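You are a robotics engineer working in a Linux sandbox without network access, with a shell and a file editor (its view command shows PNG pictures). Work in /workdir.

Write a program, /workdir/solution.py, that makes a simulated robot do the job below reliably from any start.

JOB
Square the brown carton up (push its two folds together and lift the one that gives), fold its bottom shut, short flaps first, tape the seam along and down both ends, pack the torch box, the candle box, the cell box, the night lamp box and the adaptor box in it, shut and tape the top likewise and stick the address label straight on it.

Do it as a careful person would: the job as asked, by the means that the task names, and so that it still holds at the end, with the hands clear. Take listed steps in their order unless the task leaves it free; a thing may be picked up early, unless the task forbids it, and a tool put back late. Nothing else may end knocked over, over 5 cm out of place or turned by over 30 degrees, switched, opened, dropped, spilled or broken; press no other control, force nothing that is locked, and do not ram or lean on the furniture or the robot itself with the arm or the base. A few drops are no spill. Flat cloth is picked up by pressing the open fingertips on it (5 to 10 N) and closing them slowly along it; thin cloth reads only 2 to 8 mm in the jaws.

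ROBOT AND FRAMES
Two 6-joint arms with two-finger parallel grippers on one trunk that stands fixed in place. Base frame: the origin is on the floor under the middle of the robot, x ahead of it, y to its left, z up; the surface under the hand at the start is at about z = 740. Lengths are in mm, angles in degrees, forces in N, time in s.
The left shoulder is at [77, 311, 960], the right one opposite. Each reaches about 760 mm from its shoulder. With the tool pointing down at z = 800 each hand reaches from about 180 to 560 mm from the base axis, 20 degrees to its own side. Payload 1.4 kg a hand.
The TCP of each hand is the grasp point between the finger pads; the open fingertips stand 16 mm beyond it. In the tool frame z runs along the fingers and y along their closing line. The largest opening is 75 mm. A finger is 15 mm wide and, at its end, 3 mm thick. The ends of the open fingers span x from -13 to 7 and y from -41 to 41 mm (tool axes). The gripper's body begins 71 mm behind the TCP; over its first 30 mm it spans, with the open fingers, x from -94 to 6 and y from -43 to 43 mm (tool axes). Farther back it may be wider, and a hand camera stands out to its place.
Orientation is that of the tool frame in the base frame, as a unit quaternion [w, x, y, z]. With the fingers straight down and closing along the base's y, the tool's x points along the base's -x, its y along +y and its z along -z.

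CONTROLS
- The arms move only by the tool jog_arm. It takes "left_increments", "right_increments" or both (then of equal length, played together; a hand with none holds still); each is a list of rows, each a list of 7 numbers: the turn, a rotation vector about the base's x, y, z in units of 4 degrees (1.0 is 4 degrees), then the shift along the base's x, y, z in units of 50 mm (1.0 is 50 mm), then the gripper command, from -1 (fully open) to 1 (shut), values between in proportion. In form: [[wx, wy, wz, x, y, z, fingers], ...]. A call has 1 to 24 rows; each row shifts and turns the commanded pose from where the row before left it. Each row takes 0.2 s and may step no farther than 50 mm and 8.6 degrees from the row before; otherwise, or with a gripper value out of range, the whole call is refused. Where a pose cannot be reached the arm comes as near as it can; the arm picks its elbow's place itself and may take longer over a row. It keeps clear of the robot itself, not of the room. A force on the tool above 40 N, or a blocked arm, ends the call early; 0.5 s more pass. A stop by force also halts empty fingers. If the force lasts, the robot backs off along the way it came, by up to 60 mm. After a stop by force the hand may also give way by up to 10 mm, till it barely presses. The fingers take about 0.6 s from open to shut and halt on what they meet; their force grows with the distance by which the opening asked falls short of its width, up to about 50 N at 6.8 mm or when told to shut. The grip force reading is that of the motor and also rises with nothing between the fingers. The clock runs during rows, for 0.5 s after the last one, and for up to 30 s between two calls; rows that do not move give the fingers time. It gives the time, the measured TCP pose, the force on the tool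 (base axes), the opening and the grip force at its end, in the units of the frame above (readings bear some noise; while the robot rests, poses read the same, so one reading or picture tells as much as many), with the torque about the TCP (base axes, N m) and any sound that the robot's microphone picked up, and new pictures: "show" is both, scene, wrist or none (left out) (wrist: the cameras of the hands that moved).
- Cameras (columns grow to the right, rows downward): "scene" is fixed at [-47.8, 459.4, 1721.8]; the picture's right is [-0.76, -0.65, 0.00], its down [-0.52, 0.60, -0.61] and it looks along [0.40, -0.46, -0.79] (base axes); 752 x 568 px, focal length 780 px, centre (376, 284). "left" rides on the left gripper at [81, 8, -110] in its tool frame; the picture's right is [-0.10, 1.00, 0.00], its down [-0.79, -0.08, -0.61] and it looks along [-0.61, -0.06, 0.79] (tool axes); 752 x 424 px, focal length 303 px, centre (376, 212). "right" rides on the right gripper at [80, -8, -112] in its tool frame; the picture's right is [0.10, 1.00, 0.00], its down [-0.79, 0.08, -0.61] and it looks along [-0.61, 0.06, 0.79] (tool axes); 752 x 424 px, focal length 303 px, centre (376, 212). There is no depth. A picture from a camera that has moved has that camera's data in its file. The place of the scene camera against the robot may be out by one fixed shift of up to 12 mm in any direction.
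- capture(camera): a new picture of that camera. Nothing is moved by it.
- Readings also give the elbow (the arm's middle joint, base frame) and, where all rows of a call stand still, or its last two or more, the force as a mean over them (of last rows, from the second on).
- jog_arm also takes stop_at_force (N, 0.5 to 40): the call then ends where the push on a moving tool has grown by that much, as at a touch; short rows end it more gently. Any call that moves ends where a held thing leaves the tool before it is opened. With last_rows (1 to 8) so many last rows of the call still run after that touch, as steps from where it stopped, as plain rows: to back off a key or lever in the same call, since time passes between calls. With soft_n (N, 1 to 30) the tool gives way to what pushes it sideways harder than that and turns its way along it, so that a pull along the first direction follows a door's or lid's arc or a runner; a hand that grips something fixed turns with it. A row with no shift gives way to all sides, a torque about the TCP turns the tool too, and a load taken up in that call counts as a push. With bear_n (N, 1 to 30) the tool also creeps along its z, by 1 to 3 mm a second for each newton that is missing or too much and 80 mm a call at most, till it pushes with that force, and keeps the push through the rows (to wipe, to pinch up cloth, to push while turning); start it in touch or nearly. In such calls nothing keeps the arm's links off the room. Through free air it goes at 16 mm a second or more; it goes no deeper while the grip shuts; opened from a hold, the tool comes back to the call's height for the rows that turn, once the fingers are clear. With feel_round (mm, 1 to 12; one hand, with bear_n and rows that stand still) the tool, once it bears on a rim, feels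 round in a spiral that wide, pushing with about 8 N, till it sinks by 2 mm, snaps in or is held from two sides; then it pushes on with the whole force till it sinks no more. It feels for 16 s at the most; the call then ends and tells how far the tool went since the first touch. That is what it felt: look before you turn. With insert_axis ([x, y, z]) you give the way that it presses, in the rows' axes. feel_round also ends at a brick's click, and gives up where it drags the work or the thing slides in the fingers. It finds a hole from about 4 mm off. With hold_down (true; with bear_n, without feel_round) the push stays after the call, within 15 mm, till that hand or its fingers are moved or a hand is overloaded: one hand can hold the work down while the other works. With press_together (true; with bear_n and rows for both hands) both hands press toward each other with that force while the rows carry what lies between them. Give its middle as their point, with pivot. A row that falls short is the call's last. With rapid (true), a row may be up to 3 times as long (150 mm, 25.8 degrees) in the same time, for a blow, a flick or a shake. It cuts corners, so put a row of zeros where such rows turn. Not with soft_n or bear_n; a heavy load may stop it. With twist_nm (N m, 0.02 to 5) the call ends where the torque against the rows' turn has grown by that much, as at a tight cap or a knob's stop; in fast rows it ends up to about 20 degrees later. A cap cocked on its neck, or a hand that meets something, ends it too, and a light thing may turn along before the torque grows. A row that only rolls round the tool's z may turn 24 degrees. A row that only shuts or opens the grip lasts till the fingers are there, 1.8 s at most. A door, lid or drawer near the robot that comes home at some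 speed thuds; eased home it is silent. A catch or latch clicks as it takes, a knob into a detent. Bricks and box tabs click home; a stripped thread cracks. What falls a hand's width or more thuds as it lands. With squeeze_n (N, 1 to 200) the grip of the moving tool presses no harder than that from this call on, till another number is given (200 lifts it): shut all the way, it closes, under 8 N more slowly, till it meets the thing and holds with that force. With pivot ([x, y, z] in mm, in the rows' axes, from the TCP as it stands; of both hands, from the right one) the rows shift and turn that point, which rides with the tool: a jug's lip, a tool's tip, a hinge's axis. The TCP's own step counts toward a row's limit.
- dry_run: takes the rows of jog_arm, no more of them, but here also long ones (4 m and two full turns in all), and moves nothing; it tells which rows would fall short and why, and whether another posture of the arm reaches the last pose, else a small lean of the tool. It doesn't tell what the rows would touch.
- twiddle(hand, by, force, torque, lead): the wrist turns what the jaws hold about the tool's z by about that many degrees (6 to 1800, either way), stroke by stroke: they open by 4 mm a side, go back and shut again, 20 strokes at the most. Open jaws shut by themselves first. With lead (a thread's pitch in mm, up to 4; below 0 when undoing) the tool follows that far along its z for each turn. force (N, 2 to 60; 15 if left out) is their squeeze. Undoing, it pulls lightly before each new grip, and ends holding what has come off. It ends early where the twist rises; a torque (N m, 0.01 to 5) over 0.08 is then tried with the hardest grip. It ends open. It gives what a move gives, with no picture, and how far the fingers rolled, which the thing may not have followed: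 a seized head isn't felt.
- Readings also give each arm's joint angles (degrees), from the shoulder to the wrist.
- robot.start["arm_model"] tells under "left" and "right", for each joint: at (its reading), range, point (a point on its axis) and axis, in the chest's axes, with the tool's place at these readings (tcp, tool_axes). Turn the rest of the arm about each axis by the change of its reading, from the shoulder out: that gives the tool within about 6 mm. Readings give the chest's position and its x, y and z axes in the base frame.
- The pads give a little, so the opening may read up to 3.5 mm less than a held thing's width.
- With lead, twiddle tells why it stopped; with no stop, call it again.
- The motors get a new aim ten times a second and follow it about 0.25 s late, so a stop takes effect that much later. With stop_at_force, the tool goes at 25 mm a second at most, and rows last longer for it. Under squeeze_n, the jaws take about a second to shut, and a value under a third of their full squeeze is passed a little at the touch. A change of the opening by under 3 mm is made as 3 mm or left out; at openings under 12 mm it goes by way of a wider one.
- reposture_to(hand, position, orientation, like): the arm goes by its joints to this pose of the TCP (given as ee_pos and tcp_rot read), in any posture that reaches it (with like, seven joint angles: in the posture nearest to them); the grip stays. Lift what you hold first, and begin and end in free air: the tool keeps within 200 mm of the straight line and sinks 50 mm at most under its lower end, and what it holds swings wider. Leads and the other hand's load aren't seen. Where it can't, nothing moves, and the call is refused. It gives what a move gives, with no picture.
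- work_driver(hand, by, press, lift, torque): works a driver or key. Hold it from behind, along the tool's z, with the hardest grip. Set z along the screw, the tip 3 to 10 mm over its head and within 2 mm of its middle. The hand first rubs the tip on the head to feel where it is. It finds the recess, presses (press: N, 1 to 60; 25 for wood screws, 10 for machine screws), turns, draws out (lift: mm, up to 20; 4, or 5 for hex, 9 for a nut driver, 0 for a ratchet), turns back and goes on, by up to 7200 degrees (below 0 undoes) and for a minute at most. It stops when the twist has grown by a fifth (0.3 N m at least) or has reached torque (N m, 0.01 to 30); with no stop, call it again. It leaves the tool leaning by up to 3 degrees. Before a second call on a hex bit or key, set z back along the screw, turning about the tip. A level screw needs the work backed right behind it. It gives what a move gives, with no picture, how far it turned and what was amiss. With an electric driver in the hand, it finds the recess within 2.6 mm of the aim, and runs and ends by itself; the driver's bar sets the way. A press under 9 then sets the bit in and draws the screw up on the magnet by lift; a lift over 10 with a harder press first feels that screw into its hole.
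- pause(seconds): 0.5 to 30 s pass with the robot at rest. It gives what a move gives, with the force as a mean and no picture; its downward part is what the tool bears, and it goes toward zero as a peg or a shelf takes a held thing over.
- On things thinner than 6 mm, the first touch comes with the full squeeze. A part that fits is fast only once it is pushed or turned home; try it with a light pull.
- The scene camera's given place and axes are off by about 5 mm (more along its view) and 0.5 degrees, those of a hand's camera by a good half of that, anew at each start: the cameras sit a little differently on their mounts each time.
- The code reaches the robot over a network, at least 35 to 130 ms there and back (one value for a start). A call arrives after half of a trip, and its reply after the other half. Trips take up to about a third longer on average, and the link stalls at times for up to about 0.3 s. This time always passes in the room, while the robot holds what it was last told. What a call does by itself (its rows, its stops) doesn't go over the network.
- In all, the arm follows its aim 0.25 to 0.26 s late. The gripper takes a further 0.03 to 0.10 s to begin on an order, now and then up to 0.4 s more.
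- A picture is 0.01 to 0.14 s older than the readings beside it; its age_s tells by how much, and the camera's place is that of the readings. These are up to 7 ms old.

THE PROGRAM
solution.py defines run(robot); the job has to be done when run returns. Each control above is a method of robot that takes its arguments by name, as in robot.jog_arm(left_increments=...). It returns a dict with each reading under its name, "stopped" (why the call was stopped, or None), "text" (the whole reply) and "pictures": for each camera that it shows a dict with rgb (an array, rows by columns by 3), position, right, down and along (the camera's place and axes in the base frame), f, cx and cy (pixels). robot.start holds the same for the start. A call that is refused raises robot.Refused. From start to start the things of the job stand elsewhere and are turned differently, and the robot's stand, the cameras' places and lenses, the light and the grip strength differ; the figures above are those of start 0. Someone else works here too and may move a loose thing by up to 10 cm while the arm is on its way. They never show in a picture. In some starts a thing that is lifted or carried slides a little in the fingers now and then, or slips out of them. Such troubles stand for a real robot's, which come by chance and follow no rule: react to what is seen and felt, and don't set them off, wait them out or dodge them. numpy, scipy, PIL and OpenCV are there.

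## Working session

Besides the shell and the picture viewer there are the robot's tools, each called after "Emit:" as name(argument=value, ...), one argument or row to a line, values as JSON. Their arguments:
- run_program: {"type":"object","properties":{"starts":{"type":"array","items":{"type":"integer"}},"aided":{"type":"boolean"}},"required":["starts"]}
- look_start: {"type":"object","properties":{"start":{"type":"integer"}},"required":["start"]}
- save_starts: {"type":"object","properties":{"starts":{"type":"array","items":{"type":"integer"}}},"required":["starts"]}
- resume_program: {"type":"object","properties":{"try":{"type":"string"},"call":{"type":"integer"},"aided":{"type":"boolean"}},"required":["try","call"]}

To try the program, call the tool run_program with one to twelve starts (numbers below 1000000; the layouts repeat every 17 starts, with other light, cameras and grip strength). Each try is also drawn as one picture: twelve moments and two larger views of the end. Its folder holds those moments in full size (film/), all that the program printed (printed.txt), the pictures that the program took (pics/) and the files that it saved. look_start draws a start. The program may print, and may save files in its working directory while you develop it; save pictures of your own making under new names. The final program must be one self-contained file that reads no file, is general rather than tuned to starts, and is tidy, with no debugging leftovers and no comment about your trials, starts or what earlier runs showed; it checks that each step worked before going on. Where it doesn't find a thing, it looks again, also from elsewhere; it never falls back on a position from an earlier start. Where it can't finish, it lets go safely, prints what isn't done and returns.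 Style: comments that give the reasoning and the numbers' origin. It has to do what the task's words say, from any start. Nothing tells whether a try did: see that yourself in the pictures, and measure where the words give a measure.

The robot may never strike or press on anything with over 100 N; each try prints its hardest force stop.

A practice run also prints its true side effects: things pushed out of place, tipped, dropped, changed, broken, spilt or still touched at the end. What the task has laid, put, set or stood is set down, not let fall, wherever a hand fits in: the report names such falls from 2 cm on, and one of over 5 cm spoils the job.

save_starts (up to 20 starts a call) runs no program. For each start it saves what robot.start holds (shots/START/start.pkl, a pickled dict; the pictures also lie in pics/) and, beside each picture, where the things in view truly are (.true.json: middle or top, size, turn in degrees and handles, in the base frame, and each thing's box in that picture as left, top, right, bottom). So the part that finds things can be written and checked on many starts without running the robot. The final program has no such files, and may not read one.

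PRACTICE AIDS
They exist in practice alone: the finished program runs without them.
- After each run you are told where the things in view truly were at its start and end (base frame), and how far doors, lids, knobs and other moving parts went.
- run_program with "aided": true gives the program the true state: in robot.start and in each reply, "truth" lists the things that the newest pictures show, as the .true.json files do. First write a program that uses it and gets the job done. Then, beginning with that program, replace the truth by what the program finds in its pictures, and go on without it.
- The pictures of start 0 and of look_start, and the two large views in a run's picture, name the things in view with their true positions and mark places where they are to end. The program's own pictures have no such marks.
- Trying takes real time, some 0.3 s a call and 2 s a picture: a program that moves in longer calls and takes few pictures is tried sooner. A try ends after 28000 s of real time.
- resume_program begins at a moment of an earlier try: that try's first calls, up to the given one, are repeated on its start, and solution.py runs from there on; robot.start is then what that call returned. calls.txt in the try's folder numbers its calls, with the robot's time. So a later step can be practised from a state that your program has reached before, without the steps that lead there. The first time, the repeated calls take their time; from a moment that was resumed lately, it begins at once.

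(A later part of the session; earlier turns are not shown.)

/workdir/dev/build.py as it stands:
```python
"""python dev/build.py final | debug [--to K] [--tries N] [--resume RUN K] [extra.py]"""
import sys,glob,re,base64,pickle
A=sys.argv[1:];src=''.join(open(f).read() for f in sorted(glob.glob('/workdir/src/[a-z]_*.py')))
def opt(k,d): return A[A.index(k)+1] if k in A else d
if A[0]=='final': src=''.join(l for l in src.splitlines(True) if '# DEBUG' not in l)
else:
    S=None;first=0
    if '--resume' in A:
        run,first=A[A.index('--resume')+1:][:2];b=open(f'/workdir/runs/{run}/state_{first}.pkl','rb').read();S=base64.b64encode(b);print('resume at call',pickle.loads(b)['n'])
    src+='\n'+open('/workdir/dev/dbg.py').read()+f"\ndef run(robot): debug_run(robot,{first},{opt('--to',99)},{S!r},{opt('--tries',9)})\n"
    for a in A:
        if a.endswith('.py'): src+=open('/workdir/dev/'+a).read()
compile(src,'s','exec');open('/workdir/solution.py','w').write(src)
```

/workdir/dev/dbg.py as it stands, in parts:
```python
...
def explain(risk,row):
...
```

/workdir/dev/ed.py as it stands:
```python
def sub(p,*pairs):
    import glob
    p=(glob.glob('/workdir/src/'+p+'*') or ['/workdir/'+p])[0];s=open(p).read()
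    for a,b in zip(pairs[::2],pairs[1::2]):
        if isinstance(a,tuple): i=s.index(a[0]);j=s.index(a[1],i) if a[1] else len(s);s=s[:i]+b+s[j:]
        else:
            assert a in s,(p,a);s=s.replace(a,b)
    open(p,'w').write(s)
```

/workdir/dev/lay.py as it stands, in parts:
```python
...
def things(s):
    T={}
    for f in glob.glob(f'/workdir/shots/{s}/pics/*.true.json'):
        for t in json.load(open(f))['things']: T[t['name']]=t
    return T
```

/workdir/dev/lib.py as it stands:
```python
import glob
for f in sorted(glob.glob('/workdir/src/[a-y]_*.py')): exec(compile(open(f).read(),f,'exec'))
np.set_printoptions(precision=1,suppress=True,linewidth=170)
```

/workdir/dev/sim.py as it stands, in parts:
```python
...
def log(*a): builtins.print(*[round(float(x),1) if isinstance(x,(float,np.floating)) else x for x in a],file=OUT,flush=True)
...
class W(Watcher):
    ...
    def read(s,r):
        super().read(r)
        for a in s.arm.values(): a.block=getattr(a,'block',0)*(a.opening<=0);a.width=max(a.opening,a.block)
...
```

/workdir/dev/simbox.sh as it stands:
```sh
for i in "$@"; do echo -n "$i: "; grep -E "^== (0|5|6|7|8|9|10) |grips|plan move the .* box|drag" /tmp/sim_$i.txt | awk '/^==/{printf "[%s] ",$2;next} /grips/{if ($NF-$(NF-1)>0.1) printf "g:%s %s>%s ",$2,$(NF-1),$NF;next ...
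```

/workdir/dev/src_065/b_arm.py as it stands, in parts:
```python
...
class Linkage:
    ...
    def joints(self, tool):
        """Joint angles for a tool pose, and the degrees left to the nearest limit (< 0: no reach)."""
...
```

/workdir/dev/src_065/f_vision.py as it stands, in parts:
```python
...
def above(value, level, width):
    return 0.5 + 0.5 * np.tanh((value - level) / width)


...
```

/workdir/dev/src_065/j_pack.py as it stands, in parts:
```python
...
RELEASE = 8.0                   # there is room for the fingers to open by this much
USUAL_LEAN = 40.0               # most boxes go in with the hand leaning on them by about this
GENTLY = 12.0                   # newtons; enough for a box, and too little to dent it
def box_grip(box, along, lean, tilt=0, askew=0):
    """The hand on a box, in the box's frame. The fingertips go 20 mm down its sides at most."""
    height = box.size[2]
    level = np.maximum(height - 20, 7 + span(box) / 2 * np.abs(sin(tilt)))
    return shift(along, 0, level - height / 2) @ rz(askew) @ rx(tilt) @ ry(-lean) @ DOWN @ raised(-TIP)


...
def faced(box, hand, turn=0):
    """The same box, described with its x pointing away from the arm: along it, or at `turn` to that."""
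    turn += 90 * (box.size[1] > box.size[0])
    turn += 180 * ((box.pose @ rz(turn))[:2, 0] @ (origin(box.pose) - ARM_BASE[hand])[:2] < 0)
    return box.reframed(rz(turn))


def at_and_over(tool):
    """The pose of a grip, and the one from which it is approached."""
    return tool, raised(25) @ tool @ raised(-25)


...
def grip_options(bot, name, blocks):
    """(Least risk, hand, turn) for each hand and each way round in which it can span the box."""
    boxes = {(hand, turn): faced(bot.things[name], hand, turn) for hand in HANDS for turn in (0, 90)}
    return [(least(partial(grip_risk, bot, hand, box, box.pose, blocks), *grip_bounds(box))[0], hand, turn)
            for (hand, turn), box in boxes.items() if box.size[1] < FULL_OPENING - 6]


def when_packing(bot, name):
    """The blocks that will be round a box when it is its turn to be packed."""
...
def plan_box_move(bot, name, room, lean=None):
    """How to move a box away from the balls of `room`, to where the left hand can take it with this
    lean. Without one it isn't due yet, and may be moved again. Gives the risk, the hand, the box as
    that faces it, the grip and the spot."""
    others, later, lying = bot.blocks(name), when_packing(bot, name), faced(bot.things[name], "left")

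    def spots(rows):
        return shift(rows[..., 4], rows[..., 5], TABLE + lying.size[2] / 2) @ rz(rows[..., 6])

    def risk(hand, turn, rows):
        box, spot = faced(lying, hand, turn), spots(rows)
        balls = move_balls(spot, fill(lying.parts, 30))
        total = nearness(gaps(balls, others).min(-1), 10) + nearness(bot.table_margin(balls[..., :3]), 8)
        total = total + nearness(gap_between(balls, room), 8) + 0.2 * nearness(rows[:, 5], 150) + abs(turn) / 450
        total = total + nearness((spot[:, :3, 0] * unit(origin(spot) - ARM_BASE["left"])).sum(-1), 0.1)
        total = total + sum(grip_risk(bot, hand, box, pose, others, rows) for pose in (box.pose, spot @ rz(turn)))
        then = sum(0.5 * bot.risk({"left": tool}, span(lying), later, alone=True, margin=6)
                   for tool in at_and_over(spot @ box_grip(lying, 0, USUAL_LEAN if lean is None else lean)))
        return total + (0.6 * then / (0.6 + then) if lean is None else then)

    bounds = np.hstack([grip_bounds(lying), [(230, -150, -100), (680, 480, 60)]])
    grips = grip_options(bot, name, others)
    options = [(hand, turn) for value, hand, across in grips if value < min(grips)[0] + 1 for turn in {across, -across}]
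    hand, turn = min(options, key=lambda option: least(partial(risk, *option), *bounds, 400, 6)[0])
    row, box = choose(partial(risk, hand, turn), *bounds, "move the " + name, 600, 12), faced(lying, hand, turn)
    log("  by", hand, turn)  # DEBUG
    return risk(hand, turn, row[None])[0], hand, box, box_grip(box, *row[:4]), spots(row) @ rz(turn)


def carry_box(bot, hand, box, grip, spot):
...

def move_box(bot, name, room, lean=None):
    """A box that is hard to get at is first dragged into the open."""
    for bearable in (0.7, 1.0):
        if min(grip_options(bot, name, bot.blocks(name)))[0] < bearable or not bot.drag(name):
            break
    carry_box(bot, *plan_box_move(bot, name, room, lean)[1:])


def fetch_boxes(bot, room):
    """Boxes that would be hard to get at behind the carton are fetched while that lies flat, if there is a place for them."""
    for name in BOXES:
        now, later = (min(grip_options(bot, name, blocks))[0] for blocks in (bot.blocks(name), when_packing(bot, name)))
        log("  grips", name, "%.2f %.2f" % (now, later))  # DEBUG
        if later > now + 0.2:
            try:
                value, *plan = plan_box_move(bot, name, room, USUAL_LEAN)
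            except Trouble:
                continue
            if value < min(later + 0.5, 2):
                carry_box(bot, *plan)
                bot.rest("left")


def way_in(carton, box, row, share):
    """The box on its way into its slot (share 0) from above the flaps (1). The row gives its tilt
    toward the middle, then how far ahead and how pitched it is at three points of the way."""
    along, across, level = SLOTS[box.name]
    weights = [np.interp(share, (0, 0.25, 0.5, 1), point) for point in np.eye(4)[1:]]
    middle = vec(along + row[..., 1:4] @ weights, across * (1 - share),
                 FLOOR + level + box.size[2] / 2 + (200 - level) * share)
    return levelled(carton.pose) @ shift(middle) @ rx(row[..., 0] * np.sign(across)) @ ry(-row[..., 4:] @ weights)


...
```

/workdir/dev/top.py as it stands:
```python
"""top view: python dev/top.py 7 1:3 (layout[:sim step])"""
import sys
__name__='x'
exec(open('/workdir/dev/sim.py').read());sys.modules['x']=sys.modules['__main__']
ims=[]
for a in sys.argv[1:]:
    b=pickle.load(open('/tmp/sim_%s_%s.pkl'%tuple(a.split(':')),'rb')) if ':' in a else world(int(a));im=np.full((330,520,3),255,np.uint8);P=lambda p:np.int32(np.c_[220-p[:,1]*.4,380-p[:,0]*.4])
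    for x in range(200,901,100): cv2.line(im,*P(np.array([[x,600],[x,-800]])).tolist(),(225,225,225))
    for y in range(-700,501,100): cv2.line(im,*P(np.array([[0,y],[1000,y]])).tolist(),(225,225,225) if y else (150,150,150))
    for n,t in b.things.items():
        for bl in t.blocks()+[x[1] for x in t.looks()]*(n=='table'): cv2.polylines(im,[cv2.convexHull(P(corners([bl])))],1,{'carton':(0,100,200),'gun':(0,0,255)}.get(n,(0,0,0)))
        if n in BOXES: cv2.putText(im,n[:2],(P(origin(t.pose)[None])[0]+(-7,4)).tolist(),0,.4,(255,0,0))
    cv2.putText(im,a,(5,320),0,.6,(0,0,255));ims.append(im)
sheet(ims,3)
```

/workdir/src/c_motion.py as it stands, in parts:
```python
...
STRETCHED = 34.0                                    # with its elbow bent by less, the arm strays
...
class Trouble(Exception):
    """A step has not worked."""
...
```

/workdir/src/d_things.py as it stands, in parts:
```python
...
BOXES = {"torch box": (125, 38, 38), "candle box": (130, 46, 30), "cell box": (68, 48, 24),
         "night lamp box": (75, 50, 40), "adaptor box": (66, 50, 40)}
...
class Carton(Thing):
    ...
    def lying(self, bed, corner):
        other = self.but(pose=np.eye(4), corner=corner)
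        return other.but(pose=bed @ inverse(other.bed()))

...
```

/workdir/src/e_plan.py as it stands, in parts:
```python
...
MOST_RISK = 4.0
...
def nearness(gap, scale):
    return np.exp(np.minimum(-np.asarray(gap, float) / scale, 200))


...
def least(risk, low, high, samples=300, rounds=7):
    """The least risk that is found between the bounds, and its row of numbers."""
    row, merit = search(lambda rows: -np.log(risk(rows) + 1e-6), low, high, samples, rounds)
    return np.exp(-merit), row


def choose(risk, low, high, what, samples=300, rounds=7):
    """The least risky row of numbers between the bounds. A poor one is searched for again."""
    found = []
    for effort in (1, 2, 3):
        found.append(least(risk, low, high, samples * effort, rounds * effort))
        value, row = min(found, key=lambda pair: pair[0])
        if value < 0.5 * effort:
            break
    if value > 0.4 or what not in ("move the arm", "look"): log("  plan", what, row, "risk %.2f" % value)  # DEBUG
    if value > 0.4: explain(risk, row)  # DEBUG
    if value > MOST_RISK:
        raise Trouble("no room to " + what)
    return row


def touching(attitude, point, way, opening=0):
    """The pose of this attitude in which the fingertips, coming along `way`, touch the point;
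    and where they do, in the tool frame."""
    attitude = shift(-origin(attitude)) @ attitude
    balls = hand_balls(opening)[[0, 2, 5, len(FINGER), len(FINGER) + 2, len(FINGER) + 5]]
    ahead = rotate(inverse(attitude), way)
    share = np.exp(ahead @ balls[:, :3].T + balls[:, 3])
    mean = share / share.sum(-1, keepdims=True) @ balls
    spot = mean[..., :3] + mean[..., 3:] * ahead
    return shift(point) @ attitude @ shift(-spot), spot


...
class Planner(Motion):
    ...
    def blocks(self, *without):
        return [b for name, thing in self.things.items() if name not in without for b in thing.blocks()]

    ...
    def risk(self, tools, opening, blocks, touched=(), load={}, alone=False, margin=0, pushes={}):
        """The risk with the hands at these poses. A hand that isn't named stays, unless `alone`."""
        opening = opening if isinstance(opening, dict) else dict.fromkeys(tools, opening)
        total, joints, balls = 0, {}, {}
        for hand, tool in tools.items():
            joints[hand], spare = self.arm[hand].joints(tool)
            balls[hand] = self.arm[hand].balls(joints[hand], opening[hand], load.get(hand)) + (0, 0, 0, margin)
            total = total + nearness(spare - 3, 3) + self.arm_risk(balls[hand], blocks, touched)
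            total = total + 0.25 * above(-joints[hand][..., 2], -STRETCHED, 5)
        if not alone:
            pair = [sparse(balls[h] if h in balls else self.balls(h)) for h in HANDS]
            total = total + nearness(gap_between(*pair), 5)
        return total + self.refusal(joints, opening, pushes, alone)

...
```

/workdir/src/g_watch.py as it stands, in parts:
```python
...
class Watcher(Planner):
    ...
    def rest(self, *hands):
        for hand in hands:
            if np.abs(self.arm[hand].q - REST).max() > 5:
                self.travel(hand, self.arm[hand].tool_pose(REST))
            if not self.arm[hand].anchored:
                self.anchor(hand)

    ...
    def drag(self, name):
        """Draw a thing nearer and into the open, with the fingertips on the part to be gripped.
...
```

```bash
cd /workdir; export OMP_NUM_THREADS=1 OPENBLAS_NUM_THREADS=1; cat > /tmp/e.py <<'E'
exec(open('/workdir/dev/ed.py').read())
sub('e_',('def choose(','def touching'),'''def choose(risk, low, high, what, samples=300, rounds=7, most=MOST_RISK):
    """The least risky row of numbers between the bounds. A poor one is searched for again."""
    found = []
    for effort in (1, 2, 3):
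        found.append(least(risk, low, high, samples * effort, rounds * effort))
        value, row = min(found, key=lambda pair: pair[0])
        if value < 0.5 * effort:
            break
    if value > 0.4 or what not in ("move the arm", "look"): log("  plan", what, row, "risk %.2f" % value)  # DEBUG
    if value > 0.4: explain(risk, row)  # DEBUG
    if value > most:
        raise Trouble("no room to " + what)
    return row


''','''            total = total + 0.25 * above(-joints[hand][..., 2], -STRETCHED, 5)
''','''            # Stretched out, and most of all with its upper arm level, the arm strays by centimetres.
            total = total + 0.25 * above(-joints[hand][..., 2], -STRETCHED, 5) + nearness(85 - joints[hand][..., 1], 4)
''')
sub('j_','''"move the " + name, 600, 12), faced(lying, hand, turn)''','''"move the " + name, 600, 12, np.inf), faced(lying, hand, turn)''',
('def move_box','def way_in('),'''def move_box(bot, name, room, lean=None):
    """A box that is hard to get at is first dragged into the open."""
    for bearable in (1.3, 2.0, np.inf):
        value, *plan = plan_box_move(bot, name, room, lean)
        if value < bearable or not bot.drag(name):
            break
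    if value > MOST_RISK:
        raise Trouble("no room to move the " + name)
    carry_box(bot, *plan)


def fetch_boxes(bot, room):
    """Boxes that would be hard to get at behind the carton are fetched while that lies flat."""
    for name in BOXES:
        now, later = (min(grip_options(bot, name, blocks))[0] for blocks in (bot.blocks(name), when_packing(bot, name)))
        log("  grips", name, "%.2f %.2f" % (now, later))  # DEBUG
        if later > now + 0.2:
            value, *plan = plan_box_move(bot, name, room, USUAL_LEAN)
            if value < min(later + 0.5, 2):
                carry_box(bot, *plan)
                bot.rest("left")


''')
E
python /tmp/e.py; (time timeout 570 python dev/sim.py 16,1,7,10,3,5,0,12 --to 11) 2>&1 | cut -c1-170 | grep -v "^ *$" | head -80
```

```text
16 ok sim 597s calls 318 pics 126 cpu 90s 
     fold the flaps  risk 1.48 (palm:3 | | | | | | risk0.05:0 | | | | risk2:3) 
     turn the carton over  risk 1.54 (| | | | | joint:4 finger:-1 |) 
     !! IK tip_over 401 left [ 20.2  65.6  25.8  49.1  34.  -20.8] -7.5 
     move the cell box  risk 1.20 (risk8:11 risk150:-58 | | | | | |) 
     pack the cell box  risk 1.09 (rim:4 | rim:4 rim:8 rim:9 | | | |) 
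     move the adaptor box  risk 1.40 (risk150:-86 grip_risk4:5 | | grip_risk4:5 | | | |)
1 ok sim 648s calls 347 pics 137 cpu 107s 
     square up  risk 0.89 (| | | |) 
     stand the carton  risk 1.16 (risk10:11 | | | | | | | |) 
     move the night lamp box  risk 0.99 (risk10:10 risk8:7 risk150:220 | | | | | |) 
     move the adaptor box  risk 1.79 (risk10:13 risk8:12 risk8:11 grip_risk4:1 | | grip_risk4:1 | | | |) 
     move the adaptor box  risk 0.83 (risk10:11 risk8:12 | | | | | |) 
     stand the carton  risk 0.88 (risk10:10 | | | | | | | |) 
     stand the carton  risk 0.87 (risk10:10 | | | | | | | |) 
     stand the carton  risk 0.87 (risk10:11 | | | | | | | |) 
     stand the carton  risk 0.88 (risk10:12 | | | | | | | |) 
     stand the carton  risk 0.87 (risk10:11 | | | | | | | |) 
     fold the flaps  risk 2.12 (palm:1 | | | | | | risk0.05:0 | | | | risk2:2)
10 ok sim 573s calls 311 pics 125 cpu 80s 
     move the cell box  risk 1.65 (risk150:165 grip_risk4:-1 | | grip_risk4:-1 | | | |) 
     fold the flaps  risk 1.18 (palm:3 | | | | | | risk0.05:0 | | | |)
7 ok sim 613s calls 335 pics 130 cpu 103s 
     stand the carton  risk 0.87 (risk10:14 | | | | | | | |) 
     move the candle box  risk 1.01 (risk150:156 | | | | | finger:-15 palm:-17 arm:-27 | finger:-8 palm:-15 arm:3) 
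     move the candle box  risk 5.51 (risk10:-11 risk8:-5 risk150:-113 | | | | | |) 
     move the night lamp box  risk 4.44 (risk10:-1 risk8:-3 risk8:3 risk150:-150 | | | | | |) 
     fold the flaps  risk 1.31 (| | | | | | risk0.05:0 | | | |) 
     pack the torch box  risk 3.40 (wall:-3 | wall:4 wall:0 wall:3 wall:3 wall:2 wall:0 wall:2 wall:2 | | | joint:1 risk4:) 
     pack the torch box  risk 1.92 (wall:-3 | wall:1 wall:0 | |) 
     move the adaptor box  risk 2.26 (risk150:-120 grip_risk4:-1 | | grip_risk4:-1 | | | |)
3 ok sim 533s calls 291 pics 121 cpu 69s 
     fold the flaps  risk 1.26 (palm:3 | | | | | | risk0.05:0 | | | |)
5 ok sim 531s calls 288 pics 120 cpu 67s 
     fold the flaps  risk 1.17 (palm:4 | | | | | | | | | |)
12 ok sim 540s calls 289 pics 120 cpu 70s 
     fold the flaps  risk 1.29 (palm:4 | | | | | | | | | |) 
     pack the torch box  risk 0.92 (wall:4 wall:4 | wall:4 rim:5 wall:4 rim:8 rim:4 | | | |) 
     move the adaptor box  risk 0.88 (| risk4:6 | | | | |)
0 ok sim 590s calls 320 pics 127 cpu 79s 
     stand the carton  risk 0.83 (| | | | | | | |) 
     fold the flaps  risk 1.24 (palm:6 | | | | | | | | | |)
real	5m35.341s
user	10m47.094s
sys	0m10.039s
```

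```bash
cd /workdir; export OMP_NUM_THREADS=1 OPENBLAS_NUM_THREADS=1; sh dev/simbox.sh 16 1 10 7 3 5 12 0; sed -n '/^== 6/,/^== 7/p' /tmp/sim_7.txt | cut -c1-200; sed -n '/^== 10/,$p' /tmp/sim_7.txt | cut -c1-200; python dev/top.py 7:6 7:10 16:6 16:8
```

```text
16: [0] g:torch 0.03>0.21 g:candle 0.05>0.58 candle(0.50) [5] [6] torch(0.67) [7] [8] cell(1.20) [9] night(0.38) [10] adaptor(1.40) DRAG adaptor(0.49) 
1: [0] candle(0.60) cell(0.24) night(0.99) adaptor(1.79) DRAG adaptor(0.83) [5] [6] torch(0.43) [7] [8] cell(0.48) [9] [10] 
10: [0] adaptor(0.40) g:candle 0.02>7.92 candle(0.50) g:cell 0.15>1.93 cell(1.65) [5] [6] [7] [8] cell(0.11) [9] [10] 
7: [0] torch(0.47) candle(1.01) g:candle 0.02>10.90 candle(5.51) g:night 0.02>0.24 night(4.44) [5] candle(0.74) night(0.36) [6] torch(0.56) [7] [8] cell(0.32) [9] [10] adaptor(2.26) DRAG adaptor(0.49) 
3: [0] candle(0.65) [5] [6] [7] [8] [9] night(0.39) [10] 
5: [0] night(0.06) g:adaptor 0.12>0.44 adaptor(0.48) [5] [6] [7] [8] cell(0.11) [9] [10] 
12: [0] night(0.09) [5] [6] torch(0.08) [7] [8] [9] [10] adaptor(0.88) 
0: [0] cell(0.11) adaptor(0.34) g:candle 0.11>43.74 candle(0.45) [5] [6] torch(0.46) [7] [8] [9] night(0.15) [10] 
== 6 packing the torch box t=435 cpu=60
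  view left 1.00 [-150.1  169.   221.7] [ 21.  40.  72.  27. 100. -36.]
  plan move the torch box [ -0.6  41.6  -1.4   0.4 651.1  57.4 -48.2] risk 0.56
     why risk150:57 | | | | | |
  by left 0
  width 38.0
  plan pack the torch box [22.4 42.  10.8  7.1 30.  30.2 -2.5  3.9  3. ] risk 3.40
     why wall:-3 | wall:4 wall:0 wall:3 wall:3 wall:2 wall:0 wall:2 wall:2 | | | joint:1 risk4:3 |
  width 38.0
  plan pack the torch box [11.3 20.  30.  31.8  1.6  3.7  4. ] risk 1.92
     why wall:-3 | wall:1 wall:0 | |
  slot
== 7 packing the candle box t=475 cpu=71
== 10 packing the adaptor box t=562 cpu=89
  view left 1.00 [-123.5  145.7  183.6] [ 14.  53.  56.  35.  82. -57.]
  plan move the adaptor box [  10.    48.2   -4.4   -1.2  345.5 -119.7  -56.3] risk 2.26
     why risk150:-120 grip_risk4:-1 | | grip_risk4:-1 | | | |
  by left 90
  drag adaptor box left [-70.   13.7 -12.9  49.6 -13.7  -0.2] risk 0.48
     why risk70:69 | |
  view left 1.00 [-123.9  130.9  184.3] [ 14.  42.  74.  30.  86. -43.]
  plan move the adaptor box [ -4.7  22.   15.4   0.4 598.3 158.1 -17.1] risk 0.49
     why risk150:158 | | | | | |
  by left 0
  width 50.0
  plan pack the adaptor box [  7.5  42.   12.   -2.9 -11.  -23.2   4.4 -17.7  10.4] risk 0.51
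     why | rim:8 | | | |
  width 50.0
  plan pack the adaptor box [ 12.   -1.8 -12.4 -24.1   5.3 -16.2   0.5] risk 0.50
     why | rim:9 | |
  slot
```

View /tmp/m.png

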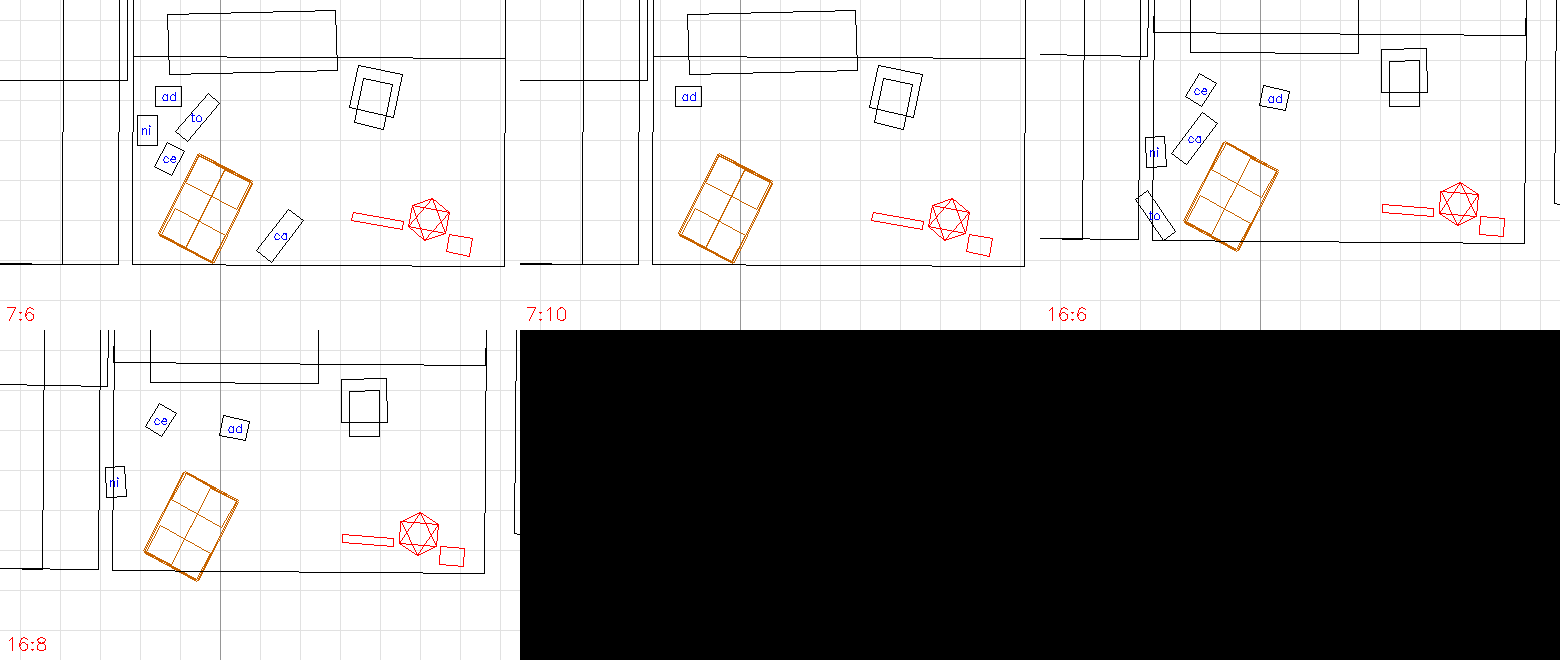

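```bash
cd /workdir; export OMP_NUM_THREADS=1 OPENBLAS_NUM_THREADS=1; for b in torch candle cell night adaptor; do echo -n "$b: "; grep -h "plan pack the $b" runs/067_*/out.txt | sed 's/.*\[//; s/\]//' | awk 'NF==11{printf "(%s %s %s) ",$1,$2,$NF}'; echo; done; grep -n "move_box\|plan_box_move" src/*.py
```

```text
torch: (31.8 34.6 0.55) (27.1 34.3 0.62) (32.6 36.2 0.52) (32.8 39.7 0.52) (32.8 41.6 0.52) (32.8 35.9 0.56) (30.9 33.4 0.59) (28.5 34.3 0.59) (29.2 36.4 0.55) (30.1 35.7 0.60) (8.6 22.6 0.91) (32.8 42. 0.52) (32.8 40.5 0.52) 
candle: (33.7 39.2 0.77) (33.7 38.4 0.60) (27.2 33.8 0.82) (33.7 38.7 0.67) (-19.7 4.2 0.72) (33.7 40.5 0.66) (33.7 38.5 0.83) (33.7 36.3 0.64) (33.7 37.5 0.74) (-3.7 13.7 0.86) 
cell: (23.3 5.1 0.80) (7.2 -3.6 0.47) (14.1 -0.2 0.68) (8.8 -2.7 0.68) (6.9 -2.8 0.55) (8.5 -2.7 0.57) (4.6 -4.6 0.52) (3.6 -5. 0.49) (8.4 -3.2 0.61) (8.5 -2.9 0.53) (16.2 2.6 0.99) 
night: (22.3 42. 0.46) (14.6 40.2 0.48) (14.9 39.7 0.51) (10.6 34.2 0.47) (11.9 35.5 0.43) (7.9 32.3 0.47) (11.2 35.6 0.42) (11.7 37. 0.46) (8.7 34.6 0.44) (9.9 36.9 0.57) 
adaptor: (9. 41.5 0.57) (7.4 42. 0.47) (4.6 40.6 0.57) (-1.8 41.9 0.62) (5.1 39.9 0.57) (5. 40.7 0.55) (3.9 37.8 0.64) (9.8 42. 0.61) (3.1 41.3 0.58) 
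src/h_carton.py:58:            move_box(bot, name, balls)
src/j_pack.py:91:def plan_box_move(bot, name, room, lean=None):
src/j_pack.py:131:def move_box(bot, name, room, lean=None):
src/j_pack.py:134:        value, *plan = plan_box_move(bot, name, room, lean)
src/j_pack.py:148:            value, *plan = plan_box_move(bot, name, room, USUAL_LEAN)
src/j_pack.py:215:        move_box(bot, name, fill(bot.things["carton"].blocks(), 110), row[1])
```

```bash
cd /workdir; export OMP_NUM_THREADS=1 OPENBLAS_NUM_THREADS=1; cat > /tmp/e.py <<'E'
exec(open('/workdir/dev/ed.py').read())
sub('j_','''                   for tool in at_and_over(spot @ box_grip(lying, 0, USUAL_LEAN if lean is None else lean)))
''','''                   for tool in at_and_over(spot @ to_pack))
''','''    others, later, lying = bot.blocks(name), when_packing(bot, name), faced(bot.things[name], "left")
''','''    others, later, lying = bot.blocks(name), when_packing(bot, name), faced(bot.things[name], "left")
    to_pack = box_grip(lying, lying.size[0] / 2 - 32, USUAL_LEAN if lean is None else lean)
''',"most boxes go in with the hand leaning on them by about this","most boxes go in held near their far end, with about this lean")
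E
python /tmp/e.py; (time timeout 570 python dev/sim.py 7,16,1,10,0,2,4,6,8,9,11,13 --to 11) 2>&1 | cut -c1-150 | grep -v -E "^ *$|fold the flaps|stand the carton" | head -80; sh dev/simbox.sh 7 16 1 10 0 2 4 6 8 9 11 13
```

```text
16 ok sim 598s calls 326 pics 128 cpu 91s 
     turn the carton over  risk 1.60 (| | | | | joint:4 finger:-2 |) 
     !! IK tip_over 401 left [ 20.2  65.5  25.8  48.9  34.3 -20.6] -7.4 
     move the cell box  risk 2.48 (risk8:6 | | | | finger:1 | finger:-0 |) 
     move the adaptor box  risk 1.40 (risk150:-85 grip_risk4:5 | | grip_risk4:5 | | | |)
7 ok sim 623s calls 335 pics 130 cpu 97s 
     move the torch box  risk 0.82 (risk10:10 risk150:61 | | | | | risk4:5 |) 
     move the candle box  risk 1.01 (risk150:156 | | | | | finger:-18 palm:-26 arm:-14 | finger:-16 palm:-20) 
     move the candle box  risk 1.00 (risk10:12 risk8:7 risk150:181 | | | | | palm:5 |) 
     move the night lamp box  risk 1.09 (risk10:9 risk150:183 | | | | | finger:2 | finger:2) 
     move the adaptor box  risk 2.84 (risk150:-120 risk0.1:0 grip_risk4:-1 | | grip_risk4:-1 | | | |)
10 ok sim 595s calls 319 pics 127 cpu 80s 
     move the cell box  risk 1.64 (risk150:163 grip_risk4:-1 | | grip_risk4:-1 | | | |) 
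1 ok sim 635s calls 341 pics 135 cpu 101s 
     square up  risk 0.88 (| | | |) 
     move the night lamp box  risk 1.03 (risk10:11 risk8:6 risk150:218 | | | | | |) 
     move the adaptor box  risk 1.12 (risk10:6 risk8:8 | | | | | |) 
0 ok sim 584s calls 320 pics 127 cpu 77s 
     pack the torch box  risk 0.88 (wall:2 | rim:6 rim:7 rim:9 | | | |)
2 ok sim 578s calls 311 pics 125 cpu 72s 
     pack the candle box  risk 0.83 (wall:3 wall:3 | wall:4 rim:5 rim:4 | | | |)
6 ok sim 585s calls 313 pics 125 cpu 71s 
     move the adaptor box  risk 0.98 (risk10:12 risk150:188 | | | | | |) 
     pack the candle box  risk 0.85 (wall:4 wall:4 | rim:9 rim:6 rim:6 | | | |)
4 ok sim 618s calls 333 pics 129 cpu 86s 
     move the night lamp box  risk 1.24 (risk150:49 | | | | | joint:-12 finger:-18 palm:-5 risk4:5 | joint:-12 finger:-18 palm:) 
     move the adaptor box  risk 0.90 (risk10:12 risk150:158 | | | | | refusal3:3 |) 
     move the night lamp box  risk 1.28 (risk10:8 risk8:5 risk150:163 | | | | | |) 
     pack the adaptor box  risk 0.89 (| rim:8 | | | refusal3:4 |)
8 ok sim 512s calls 280 pics 119 cpu 64s 
9 ok sim 591s calls 315 pics 125 cpu 84s 
     pack the night lamp box  risk 0.99 (rim:5 wall:2 | rim:4 | | | |) 
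     pack the night lamp box  risk 0.90 (rim:5 wall:2 | rim:5 | |)
11 ok sim 557s calls 307 pics 124 cpu 67s 
13 ok sim 561s calls 308 pics 125 cpu 67s 
real	8m11.601s
user	15m34.474s
sys	0m13.060s
7: [0] torch(0.82) candle(1.01) g:candle 0.02>10.21 candle(1.00) g:night 0.02>0.26 night(1.09) [5] night(0.65) [6] torch(0.62) [7] [8] cell(0.26) [9] [10] adaptor(2.84) DRAG adaptor(0.49) 
16: [0] g:torch 0.03>0.21 g:candle 0.05>0.58 candle(0.34) [5] [6] torch(0.67) [7] [8] cell(2.48) DRAG cell(0.76) [9] night(0.38) [10] adaptor(1.40) DRAG adaptor(0.50) 
1: [0] candle(0.54) cell(0.22) night(1.03) adaptor(1.12) [5] [6] torch(0.42) [7] [8] cell(0.08) [9] [10] 
10: [0] adaptor(0.28) g:candle 0.02>2.79 candle(0.66) g:cell 0.15>3.18 cell(1.64) [5] [6] [7] candle(0.42) [8] cell(0.10) [9] [10] 
0: [0] cell(0.10) adaptor(0.11) g:candle 0.11>43.25 candle(0.62) [5] [6] torch(0.18) [7] [8] [9] night(0.10) [10] 
2: [0] candle(0.07) night(0.13) [5] [6] [7] [8] cell(0.07) [9] [10] adaptor(0.57) 
4: [0] candle(0.52) cell(0.14) night(1.24) adaptor(0.90) g:night 0.08>0.33 night(1.28) [5] [6] [7] [8] cell(0.07) [9] night(0.46) [10] 
6: [0] candle(0.49) night(0.33) adaptor(0.98) [5] [6] [7] candle(0.29) [8] [9] [10] 
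8: [0] candle(0.17) [5] [6] [7] [8] [9] [10] 
9: [0] adaptor(0.33) g:candle 0.02>0.18 g:cell 0.02>1.67 cell(0.59) [5] candle(0.59) [6] [7] candle(0.51) [8] [9] [10] 
11: [0] candle(0.09) g:night 0.08>0.45 night(0.45) [5] [6] torch(0.41) [7] [8] cell(0.09) [9] [10] adaptor(0.73) 
13: [0] g:candle 0.02>25.46 candle(0.08) [5] [6] [7] [8] cell(0.13) [9] night(0.47) [10] adaptor(0.50) 
```

```bash
cd /workdir; export OMP_NUM_THREADS=1 OPENBLAS_NUM_THREADS=1; python dev/build.py debug --tries 14 && python -c "import ast;ast.parse(open('solution.py').read())" && cp -r src dev/src_070; df -h /workdir | tail -1; pgrep -fa python | head
```

```text
/dev/vda        252G  7.5G   74G  10% /
```

Emit:
run_program(
  starts=[123,125,127,128,130,133,134,135,120,126,129,122],
  aided=true,
)

```text
start 123: the program ran to its end; ended at 1112 s after 651 calls; force stops 0; side effects: none; picture: runs/070_start123/film.png
truly, at the start (base frame, mm): brown carton middle [379.0, 41.0, 742.0], turned -103.0 degrees; torch box middle [344.0, 352.0, 759.0], turned -49.0 degrees; brown carton inside top [335.0, 51.0, 818.0], turned -103.0 degrees; candle box middle [366.0, 217.0, 755.0], turned -7.0 degrees; cell box middle [452.0, 317.0, 752.0], turned 84.0 degrees; night lamp box middle [585.0, 126.0, 760.0], turned -53.0 degrees; adaptor box middle [523.0, 226.0, 760.0], turned -73.0 degrees; address label middle [538.0, -218.0, 815.0], turned -102.0 degrees; brown carton back bottom flap middle [259.0, -86.0, 751.0], turned to 0.0 degrees (shut 90.0, open 0.0); brown carton right bottom flap middle [255.0, -121.0, 744.0], turned to -0.0 degrees (shut 90.0, open 0.0); brown carton back wall middle [346.0, -105.0, 751.0], turned to 178.0 degrees (shut 90.0, open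 0.0); brown carton right wall middle [338.0, -139.0, 744.0], turned to 2.0 degrees (shut 90.0, open 0.0); lantern hood middle [405.0, 630.0, 874.0], turned -90.0 degrees; leaking battery middle [325.0, 480.0, 771.0], turned -90.0 degrees; brown carton front bottom flap middle [292.0, 61.0, 742.0], turned to 0.0 degrees (shut 90.0, open 0.0); lantern globe middle [405.0, 630.0, 834.0], turned -90.0 degrees
truly, at the end (base frame, mm): brown carton middle [506.0, 25.0, 895.0], turned 122.0 degrees; torch box middle [356.0, -149.0, 759.0], turned -6.0 degrees; candle box middle [242.0, -71.0, 755.0], turned -89.0 degrees; cell box middle [237.0, 218.0, 752.0], turned -91.0 degrees; night lamp box middle [278.0, 307.0, 760.0], turned 60.0 degrees; adaptor box middle [234.0, 120.0, 760.0], turned -96.0 degrees; address label middle [538.0, -218.0, 815.0], turned -102.0 degrees; red tape gun middle [321.0, -433.0, 769.0], turned 34.0 degrees; leaking battery middle [325.0, 480.0, 771.0], turned -90.0 degrees; lantern hood middle [405.0, 630.0, 874.0], turned -90.0 degrees; brown carton right wall middle [446.0, 122.0, 819.0], turned to 88.1 degrees (shut 90.0, open 0.0); brown carton right top flap middle [518.0, 167.0, 819.0], turned to -0.1 degrees (shut 90.0, open 0.0); lantern globe middle [405.0, 630.0, 834.0], turned -90.0 degrees; scrap tray middle [475.0, 465.0, 755.0], turned -93.0 degrees; label feeder middle [564.0, -224.0, 777.0], turned -102.0 degrees; reflector middle [405.0, 630.0, 820.0], turned -90.0 degrees
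truly, parts that move: brown carton back bottom flap turns from 90 (shut) to 0 (open) degrees: 0 at the start, -9.1 to 90.4 on the way, 50.8 at the end; brown carton right bottom flap turns from 90 (shut) to 0 (open) degrees: -0 at the start, -0.5 to 154.6 on the way, 92.4 at the end; brown carton back wall turns from 90 (shut) to 0 (open) degrees: 178 at the start, 45.2 to 178 on the way, 91.9 at the end; brown carton right wall turns from 90 (shut) to 0 (open) degrees: 2 at the start, 2 to 134.8 on the way, 88.1 at the end; brown carton front bottom flap turns from 90 (shut) to 0 (open) degrees: 0 at the start, -4 to 90.5 on the way, 50.1 at the end; brown carton back top flap turns from 90 (shut) to 0 (open) degrees: 0 at the start, 0 to 1.2 on the way, 1.2 at the end; brown carton left bottom flap turns from 90 (shut) to 0 (open) degrees: 0 at the start, 0 to 157.9 on the way, 94.1 at the end; brown carton right top flap turns from 90 (shut) to 0 (open) degrees: -0 at the start, -0.1 to -0 on the way, -0.1 at the end

start 125: the program ran to its end; ended at 1232 s after 775 calls; force stops 0; side effects: none; picture: runs/070_start125/film.png
truly, at the start (base frame, mm): brown carton middle [321.0, -77.0, 742.0], turned -100.0 degrees; torch box middle [348.0, 267.0, 759.0], turned 23.0 degrees; brown carton inside top [277.0, -70.0, 818.0], turned -100.0 degrees; candle box middle [276.0, 131.0, 755.0], turned 118.0 degrees; cell box middle [535.0, 255.0, 752.0], turned 121.0 degrees; night lamp box middle [479.0, 121.0, 760.0], turned 17.0 degrees; adaptor box middle [550.0, -137.0, 760.0], turned 76.0 degrees; address label middle [560.0, -283.0, 815.0], turned -107.0 degrees; lantern hood middle [405.0, 580.0, 874.0], turned -90.0 degrees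; leaking battery middle [325.0, 430.0, 771.0], turned -90.0 degrees; lantern globe middle [405.0, 580.0, 834.0], turned -90.0 degrees; reflector middle [405.0, 580.0, 820.0], turned -90.0 degrees; lamp unit middle [405.0, 580.0, 821.0], turned -90.0 degrees; screw collar middle [405.0, 580.0, 797.0], turned -90.0 degrees; red tape gun middle [429.0, -466.0, 769.0], turned -6.0 degrees; lantern base middle [405.0, 580.0, 766.0], turned -90.0 degrees
truly, at the end (base frame, mm): brown carton middle [476.0, 108.0, 792.0], turned -27.0 degrees; address label middle [444.0, 40.0, 845.0], turned -115.0 degrees; lantern hood middle [405.0, 580.0, 874.0], turned -90.0 degrees; leaking battery middle [325.0, 430.0, 771.0], turned -90.0 degrees; lantern globe middle [405.0, 580.0, 834.0], turned -90.0 degrees; reflector middle [405.0, 580.0, 820.0], turned -90.0 degrees; lamp unit middle [405.0, 580.0, 821.0], turned -90.0 degrees; brown carton left top flap middle [379.0, 74.0, 839.0], turned to 90.4 degrees (shut 90.0, open 0.0); red tape gun middle [430.0, -467.0, 769.0], turned -7.0 degrees; scrap tray middle [475.0, 415.0, 755.0], turned -93.0 degrees; screw collar middle [405.0, 580.0, 797.0], turned -90.0 degrees; brown carton front top flap middle [458.0, 74.0, 843.0], turned to 90.2 degrees (shut 90.0, open 0.0); brown carton left wall middle [344.0, 89.0, 792.0], turned to 87.4 degrees (shut 90.0, open 0.0); lantern base middle [405.0, 580.0, 766.0], turned -90.0 degrees; label feeder middle [585.0, -291.0, 777.0], turned -107.0 degrees; brown carton back top flap middle [429.0, 3.0, 843.0], turned to 90.2 degrees (shut 90.0, open 0.0)
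truly, parts that move: brown carton right wall turns from 90 (shut) to 0 (open) degrees: 2 at the start, 2 to 135 on the way, 87.4 at the end; brown carton right top flap turns from 90 (shut) to 0 (open) degrees: -0 at the start, -3.2 to 101 on the way, 89.9 at the end; brown carton right bottom flap turns from 90 (shut) to 0 (open) degrees: -0 at the start, -0.1 to 153.3 on the way, 89.7 at the end; brown carton back wall turns from 90 (shut) to 0 (open) degrees: 178 at the start, 45 to 178 on the way, 92.6 at the end; brown carton back top flap turns from 90 (shut) to 0 (open) degrees: 0 at the start, -3.9 to 90.4 on the way, 90.2 at the end; brown carton back bottom flap turns from 90 (shut) to 0 (open) degrees: 0 at the start, -14.5 to 90.4 on the way, 90 at the end; brown carton left bottom flap turns from 90 (shut) to 0 (open) degrees: 0 at the start, 0 to 144.1 on the way, 89.7 at the end; brown carton left wall turns from 90 (shut) to 0 (open) degrees: 2 at the start, 2 to 96 on the way, 87.4 at the end

start 127: the program ran to its end; ended at 1134 s after 747 calls; force stops 0; side effects: none; picture: runs/070_start127/film.png
truly, at the start (base frame, mm): brown carton middle [432.0, 21.0, 742.0], turned -119.0 degrees; torch box middle [354.0, 309.0, 759.0], turned 134.0 degrees; brown carton inside top [393.0, 43.0, 818.0], turned -119.0 degrees; candle box middle [325.0, 206.0, 755.0], turned -2.0 degrees; cell box middle [480.0, 302.0, 752.0], turned -168.0 degrees; night lamp box middle [574.0, 205.0, 760.0], turned -175.0 degrees; adaptor box middle [624.0, 298.0, 760.0], turned -56.0 degrees; address label middle [601.0, -161.0, 815.0], turned -85.0 degrees; red tape gun middle [420.0, -335.0, 769.0], turned -11.0 degrees; leaking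 battery middle [375.0, 530.0, 771.0], turned -90.0 degrees; brown carton right top flap middle [418.0, -182.0, 744.0], turned to -0.0 degrees (shut 90.0, open 0.0); brown carton right wall middle [344.0, -141.0, 744.0], turned to 2.0 degrees (shut 90.0, open 0.0); brown carton back top flap middle [438.0, -153.0, 751.0], turned to 0.0 degrees (shut 90.0, open 0.0); brown carton back wall middle [360.0, -110.0, 751.0], turned to 178.0 degrees (shut 90.0, open 0.0); brown carton right bottom flap middle [269.0, -100.0, 744.0], turned to -0.0 degrees (shut 90.0, open 0.0); brown carton back bottom flap middle [282.0, -68.0, 751.0], turned to 0.0 degrees (shut 90.0, open 0.0)
truly, at the end (base frame, mm): brown carton middle [483.0, 141.0, 792.0], turned -28.0 degrees; address label middle [446.0, 72.0, 846.0], turned -118.0 degrees; red tape gun middle [421.0, -334.0, 769.0], turned -11.0 degrees; brown carton left top flap middle [386.0, 108.0, 838.0], turned to 91.5 degrees (shut 90.0, open 0.0); leaking battery middle [375.0, 530.0, 771.0], turned -90.0 degrees; brown carton front top flap middle [465.0, 107.0, 843.0], turned to 90.3 degrees (shut 90.0, open 0.0); brown carton left wall middle [351.0, 124.0, 792.0], turned to 87.4 degrees (shut 90.0, open 0.0); brown carton back top flap middle [435.0, 36.0, 843.0], turned to 90.2 degrees (shut 90.0, open 0.0); lantern hood middle [455.0, 680.0, 874.0], turned -90.0 degrees; scrap tray middle [525.0, 515.0, 755.0], turned -93.0 degrees; lantern globe middle [455.0, 680.0, 834.0], turned -90.0 degrees; brown carton right top flap middle [515.0, 36.0, 839.0], turned to 90.0 degrees (shut 90.0, open 0.0); reflector middle [455.0, 680.0, 820.0], turned -90.0 degrees
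truly, parts that move: brown carton right top flap turns from 90 (shut) to 0 (open) degrees: -0 at the start, -3.6 to 100.8 on the way, 90 at the end; brown carton right wall turns from 90 (shut) to 0 (open) degrees: 2 at the start, 2 to 134.3 on the way, 87.4 at the end; brown carton back top flap turns from 90 (shut) to 0 (open) degrees: 0 at the start, -3 to 90.4 on the way, 90.2 at the end; brown carton back wall turns from 90 (shut) to 0 (open) degrees: 178 at the start, 45.7 to 178 on the way, 92.6 at the end; brown carton right bottom flap turns from 90 (shut) to 0 (open) degrees: -0 at the start, -0.1 to 148.7 on the way, 89.7 at the end; brown carton back bottom flap turns from 90 (shut) to 0 (open) degrees: 0 at the start, -13.5 to 90.4 on the way, 90 at the end; brown carton left bottom flap turns from 90 (shut) to 0 (open) degrees: 0 at the start, 0 to 152.5 on the way, 89.7 at the end; brown carton front bottom flap turns from 90 (shut) to 0 (open) degrees: 0 at the start, -2.2 to 90.4 on the way, 90 at the end

start 128: the program ran to its end; ended at 1202 s after 783 calls; force stops 0; side effects: none; picture: runs/070_start128/film.png
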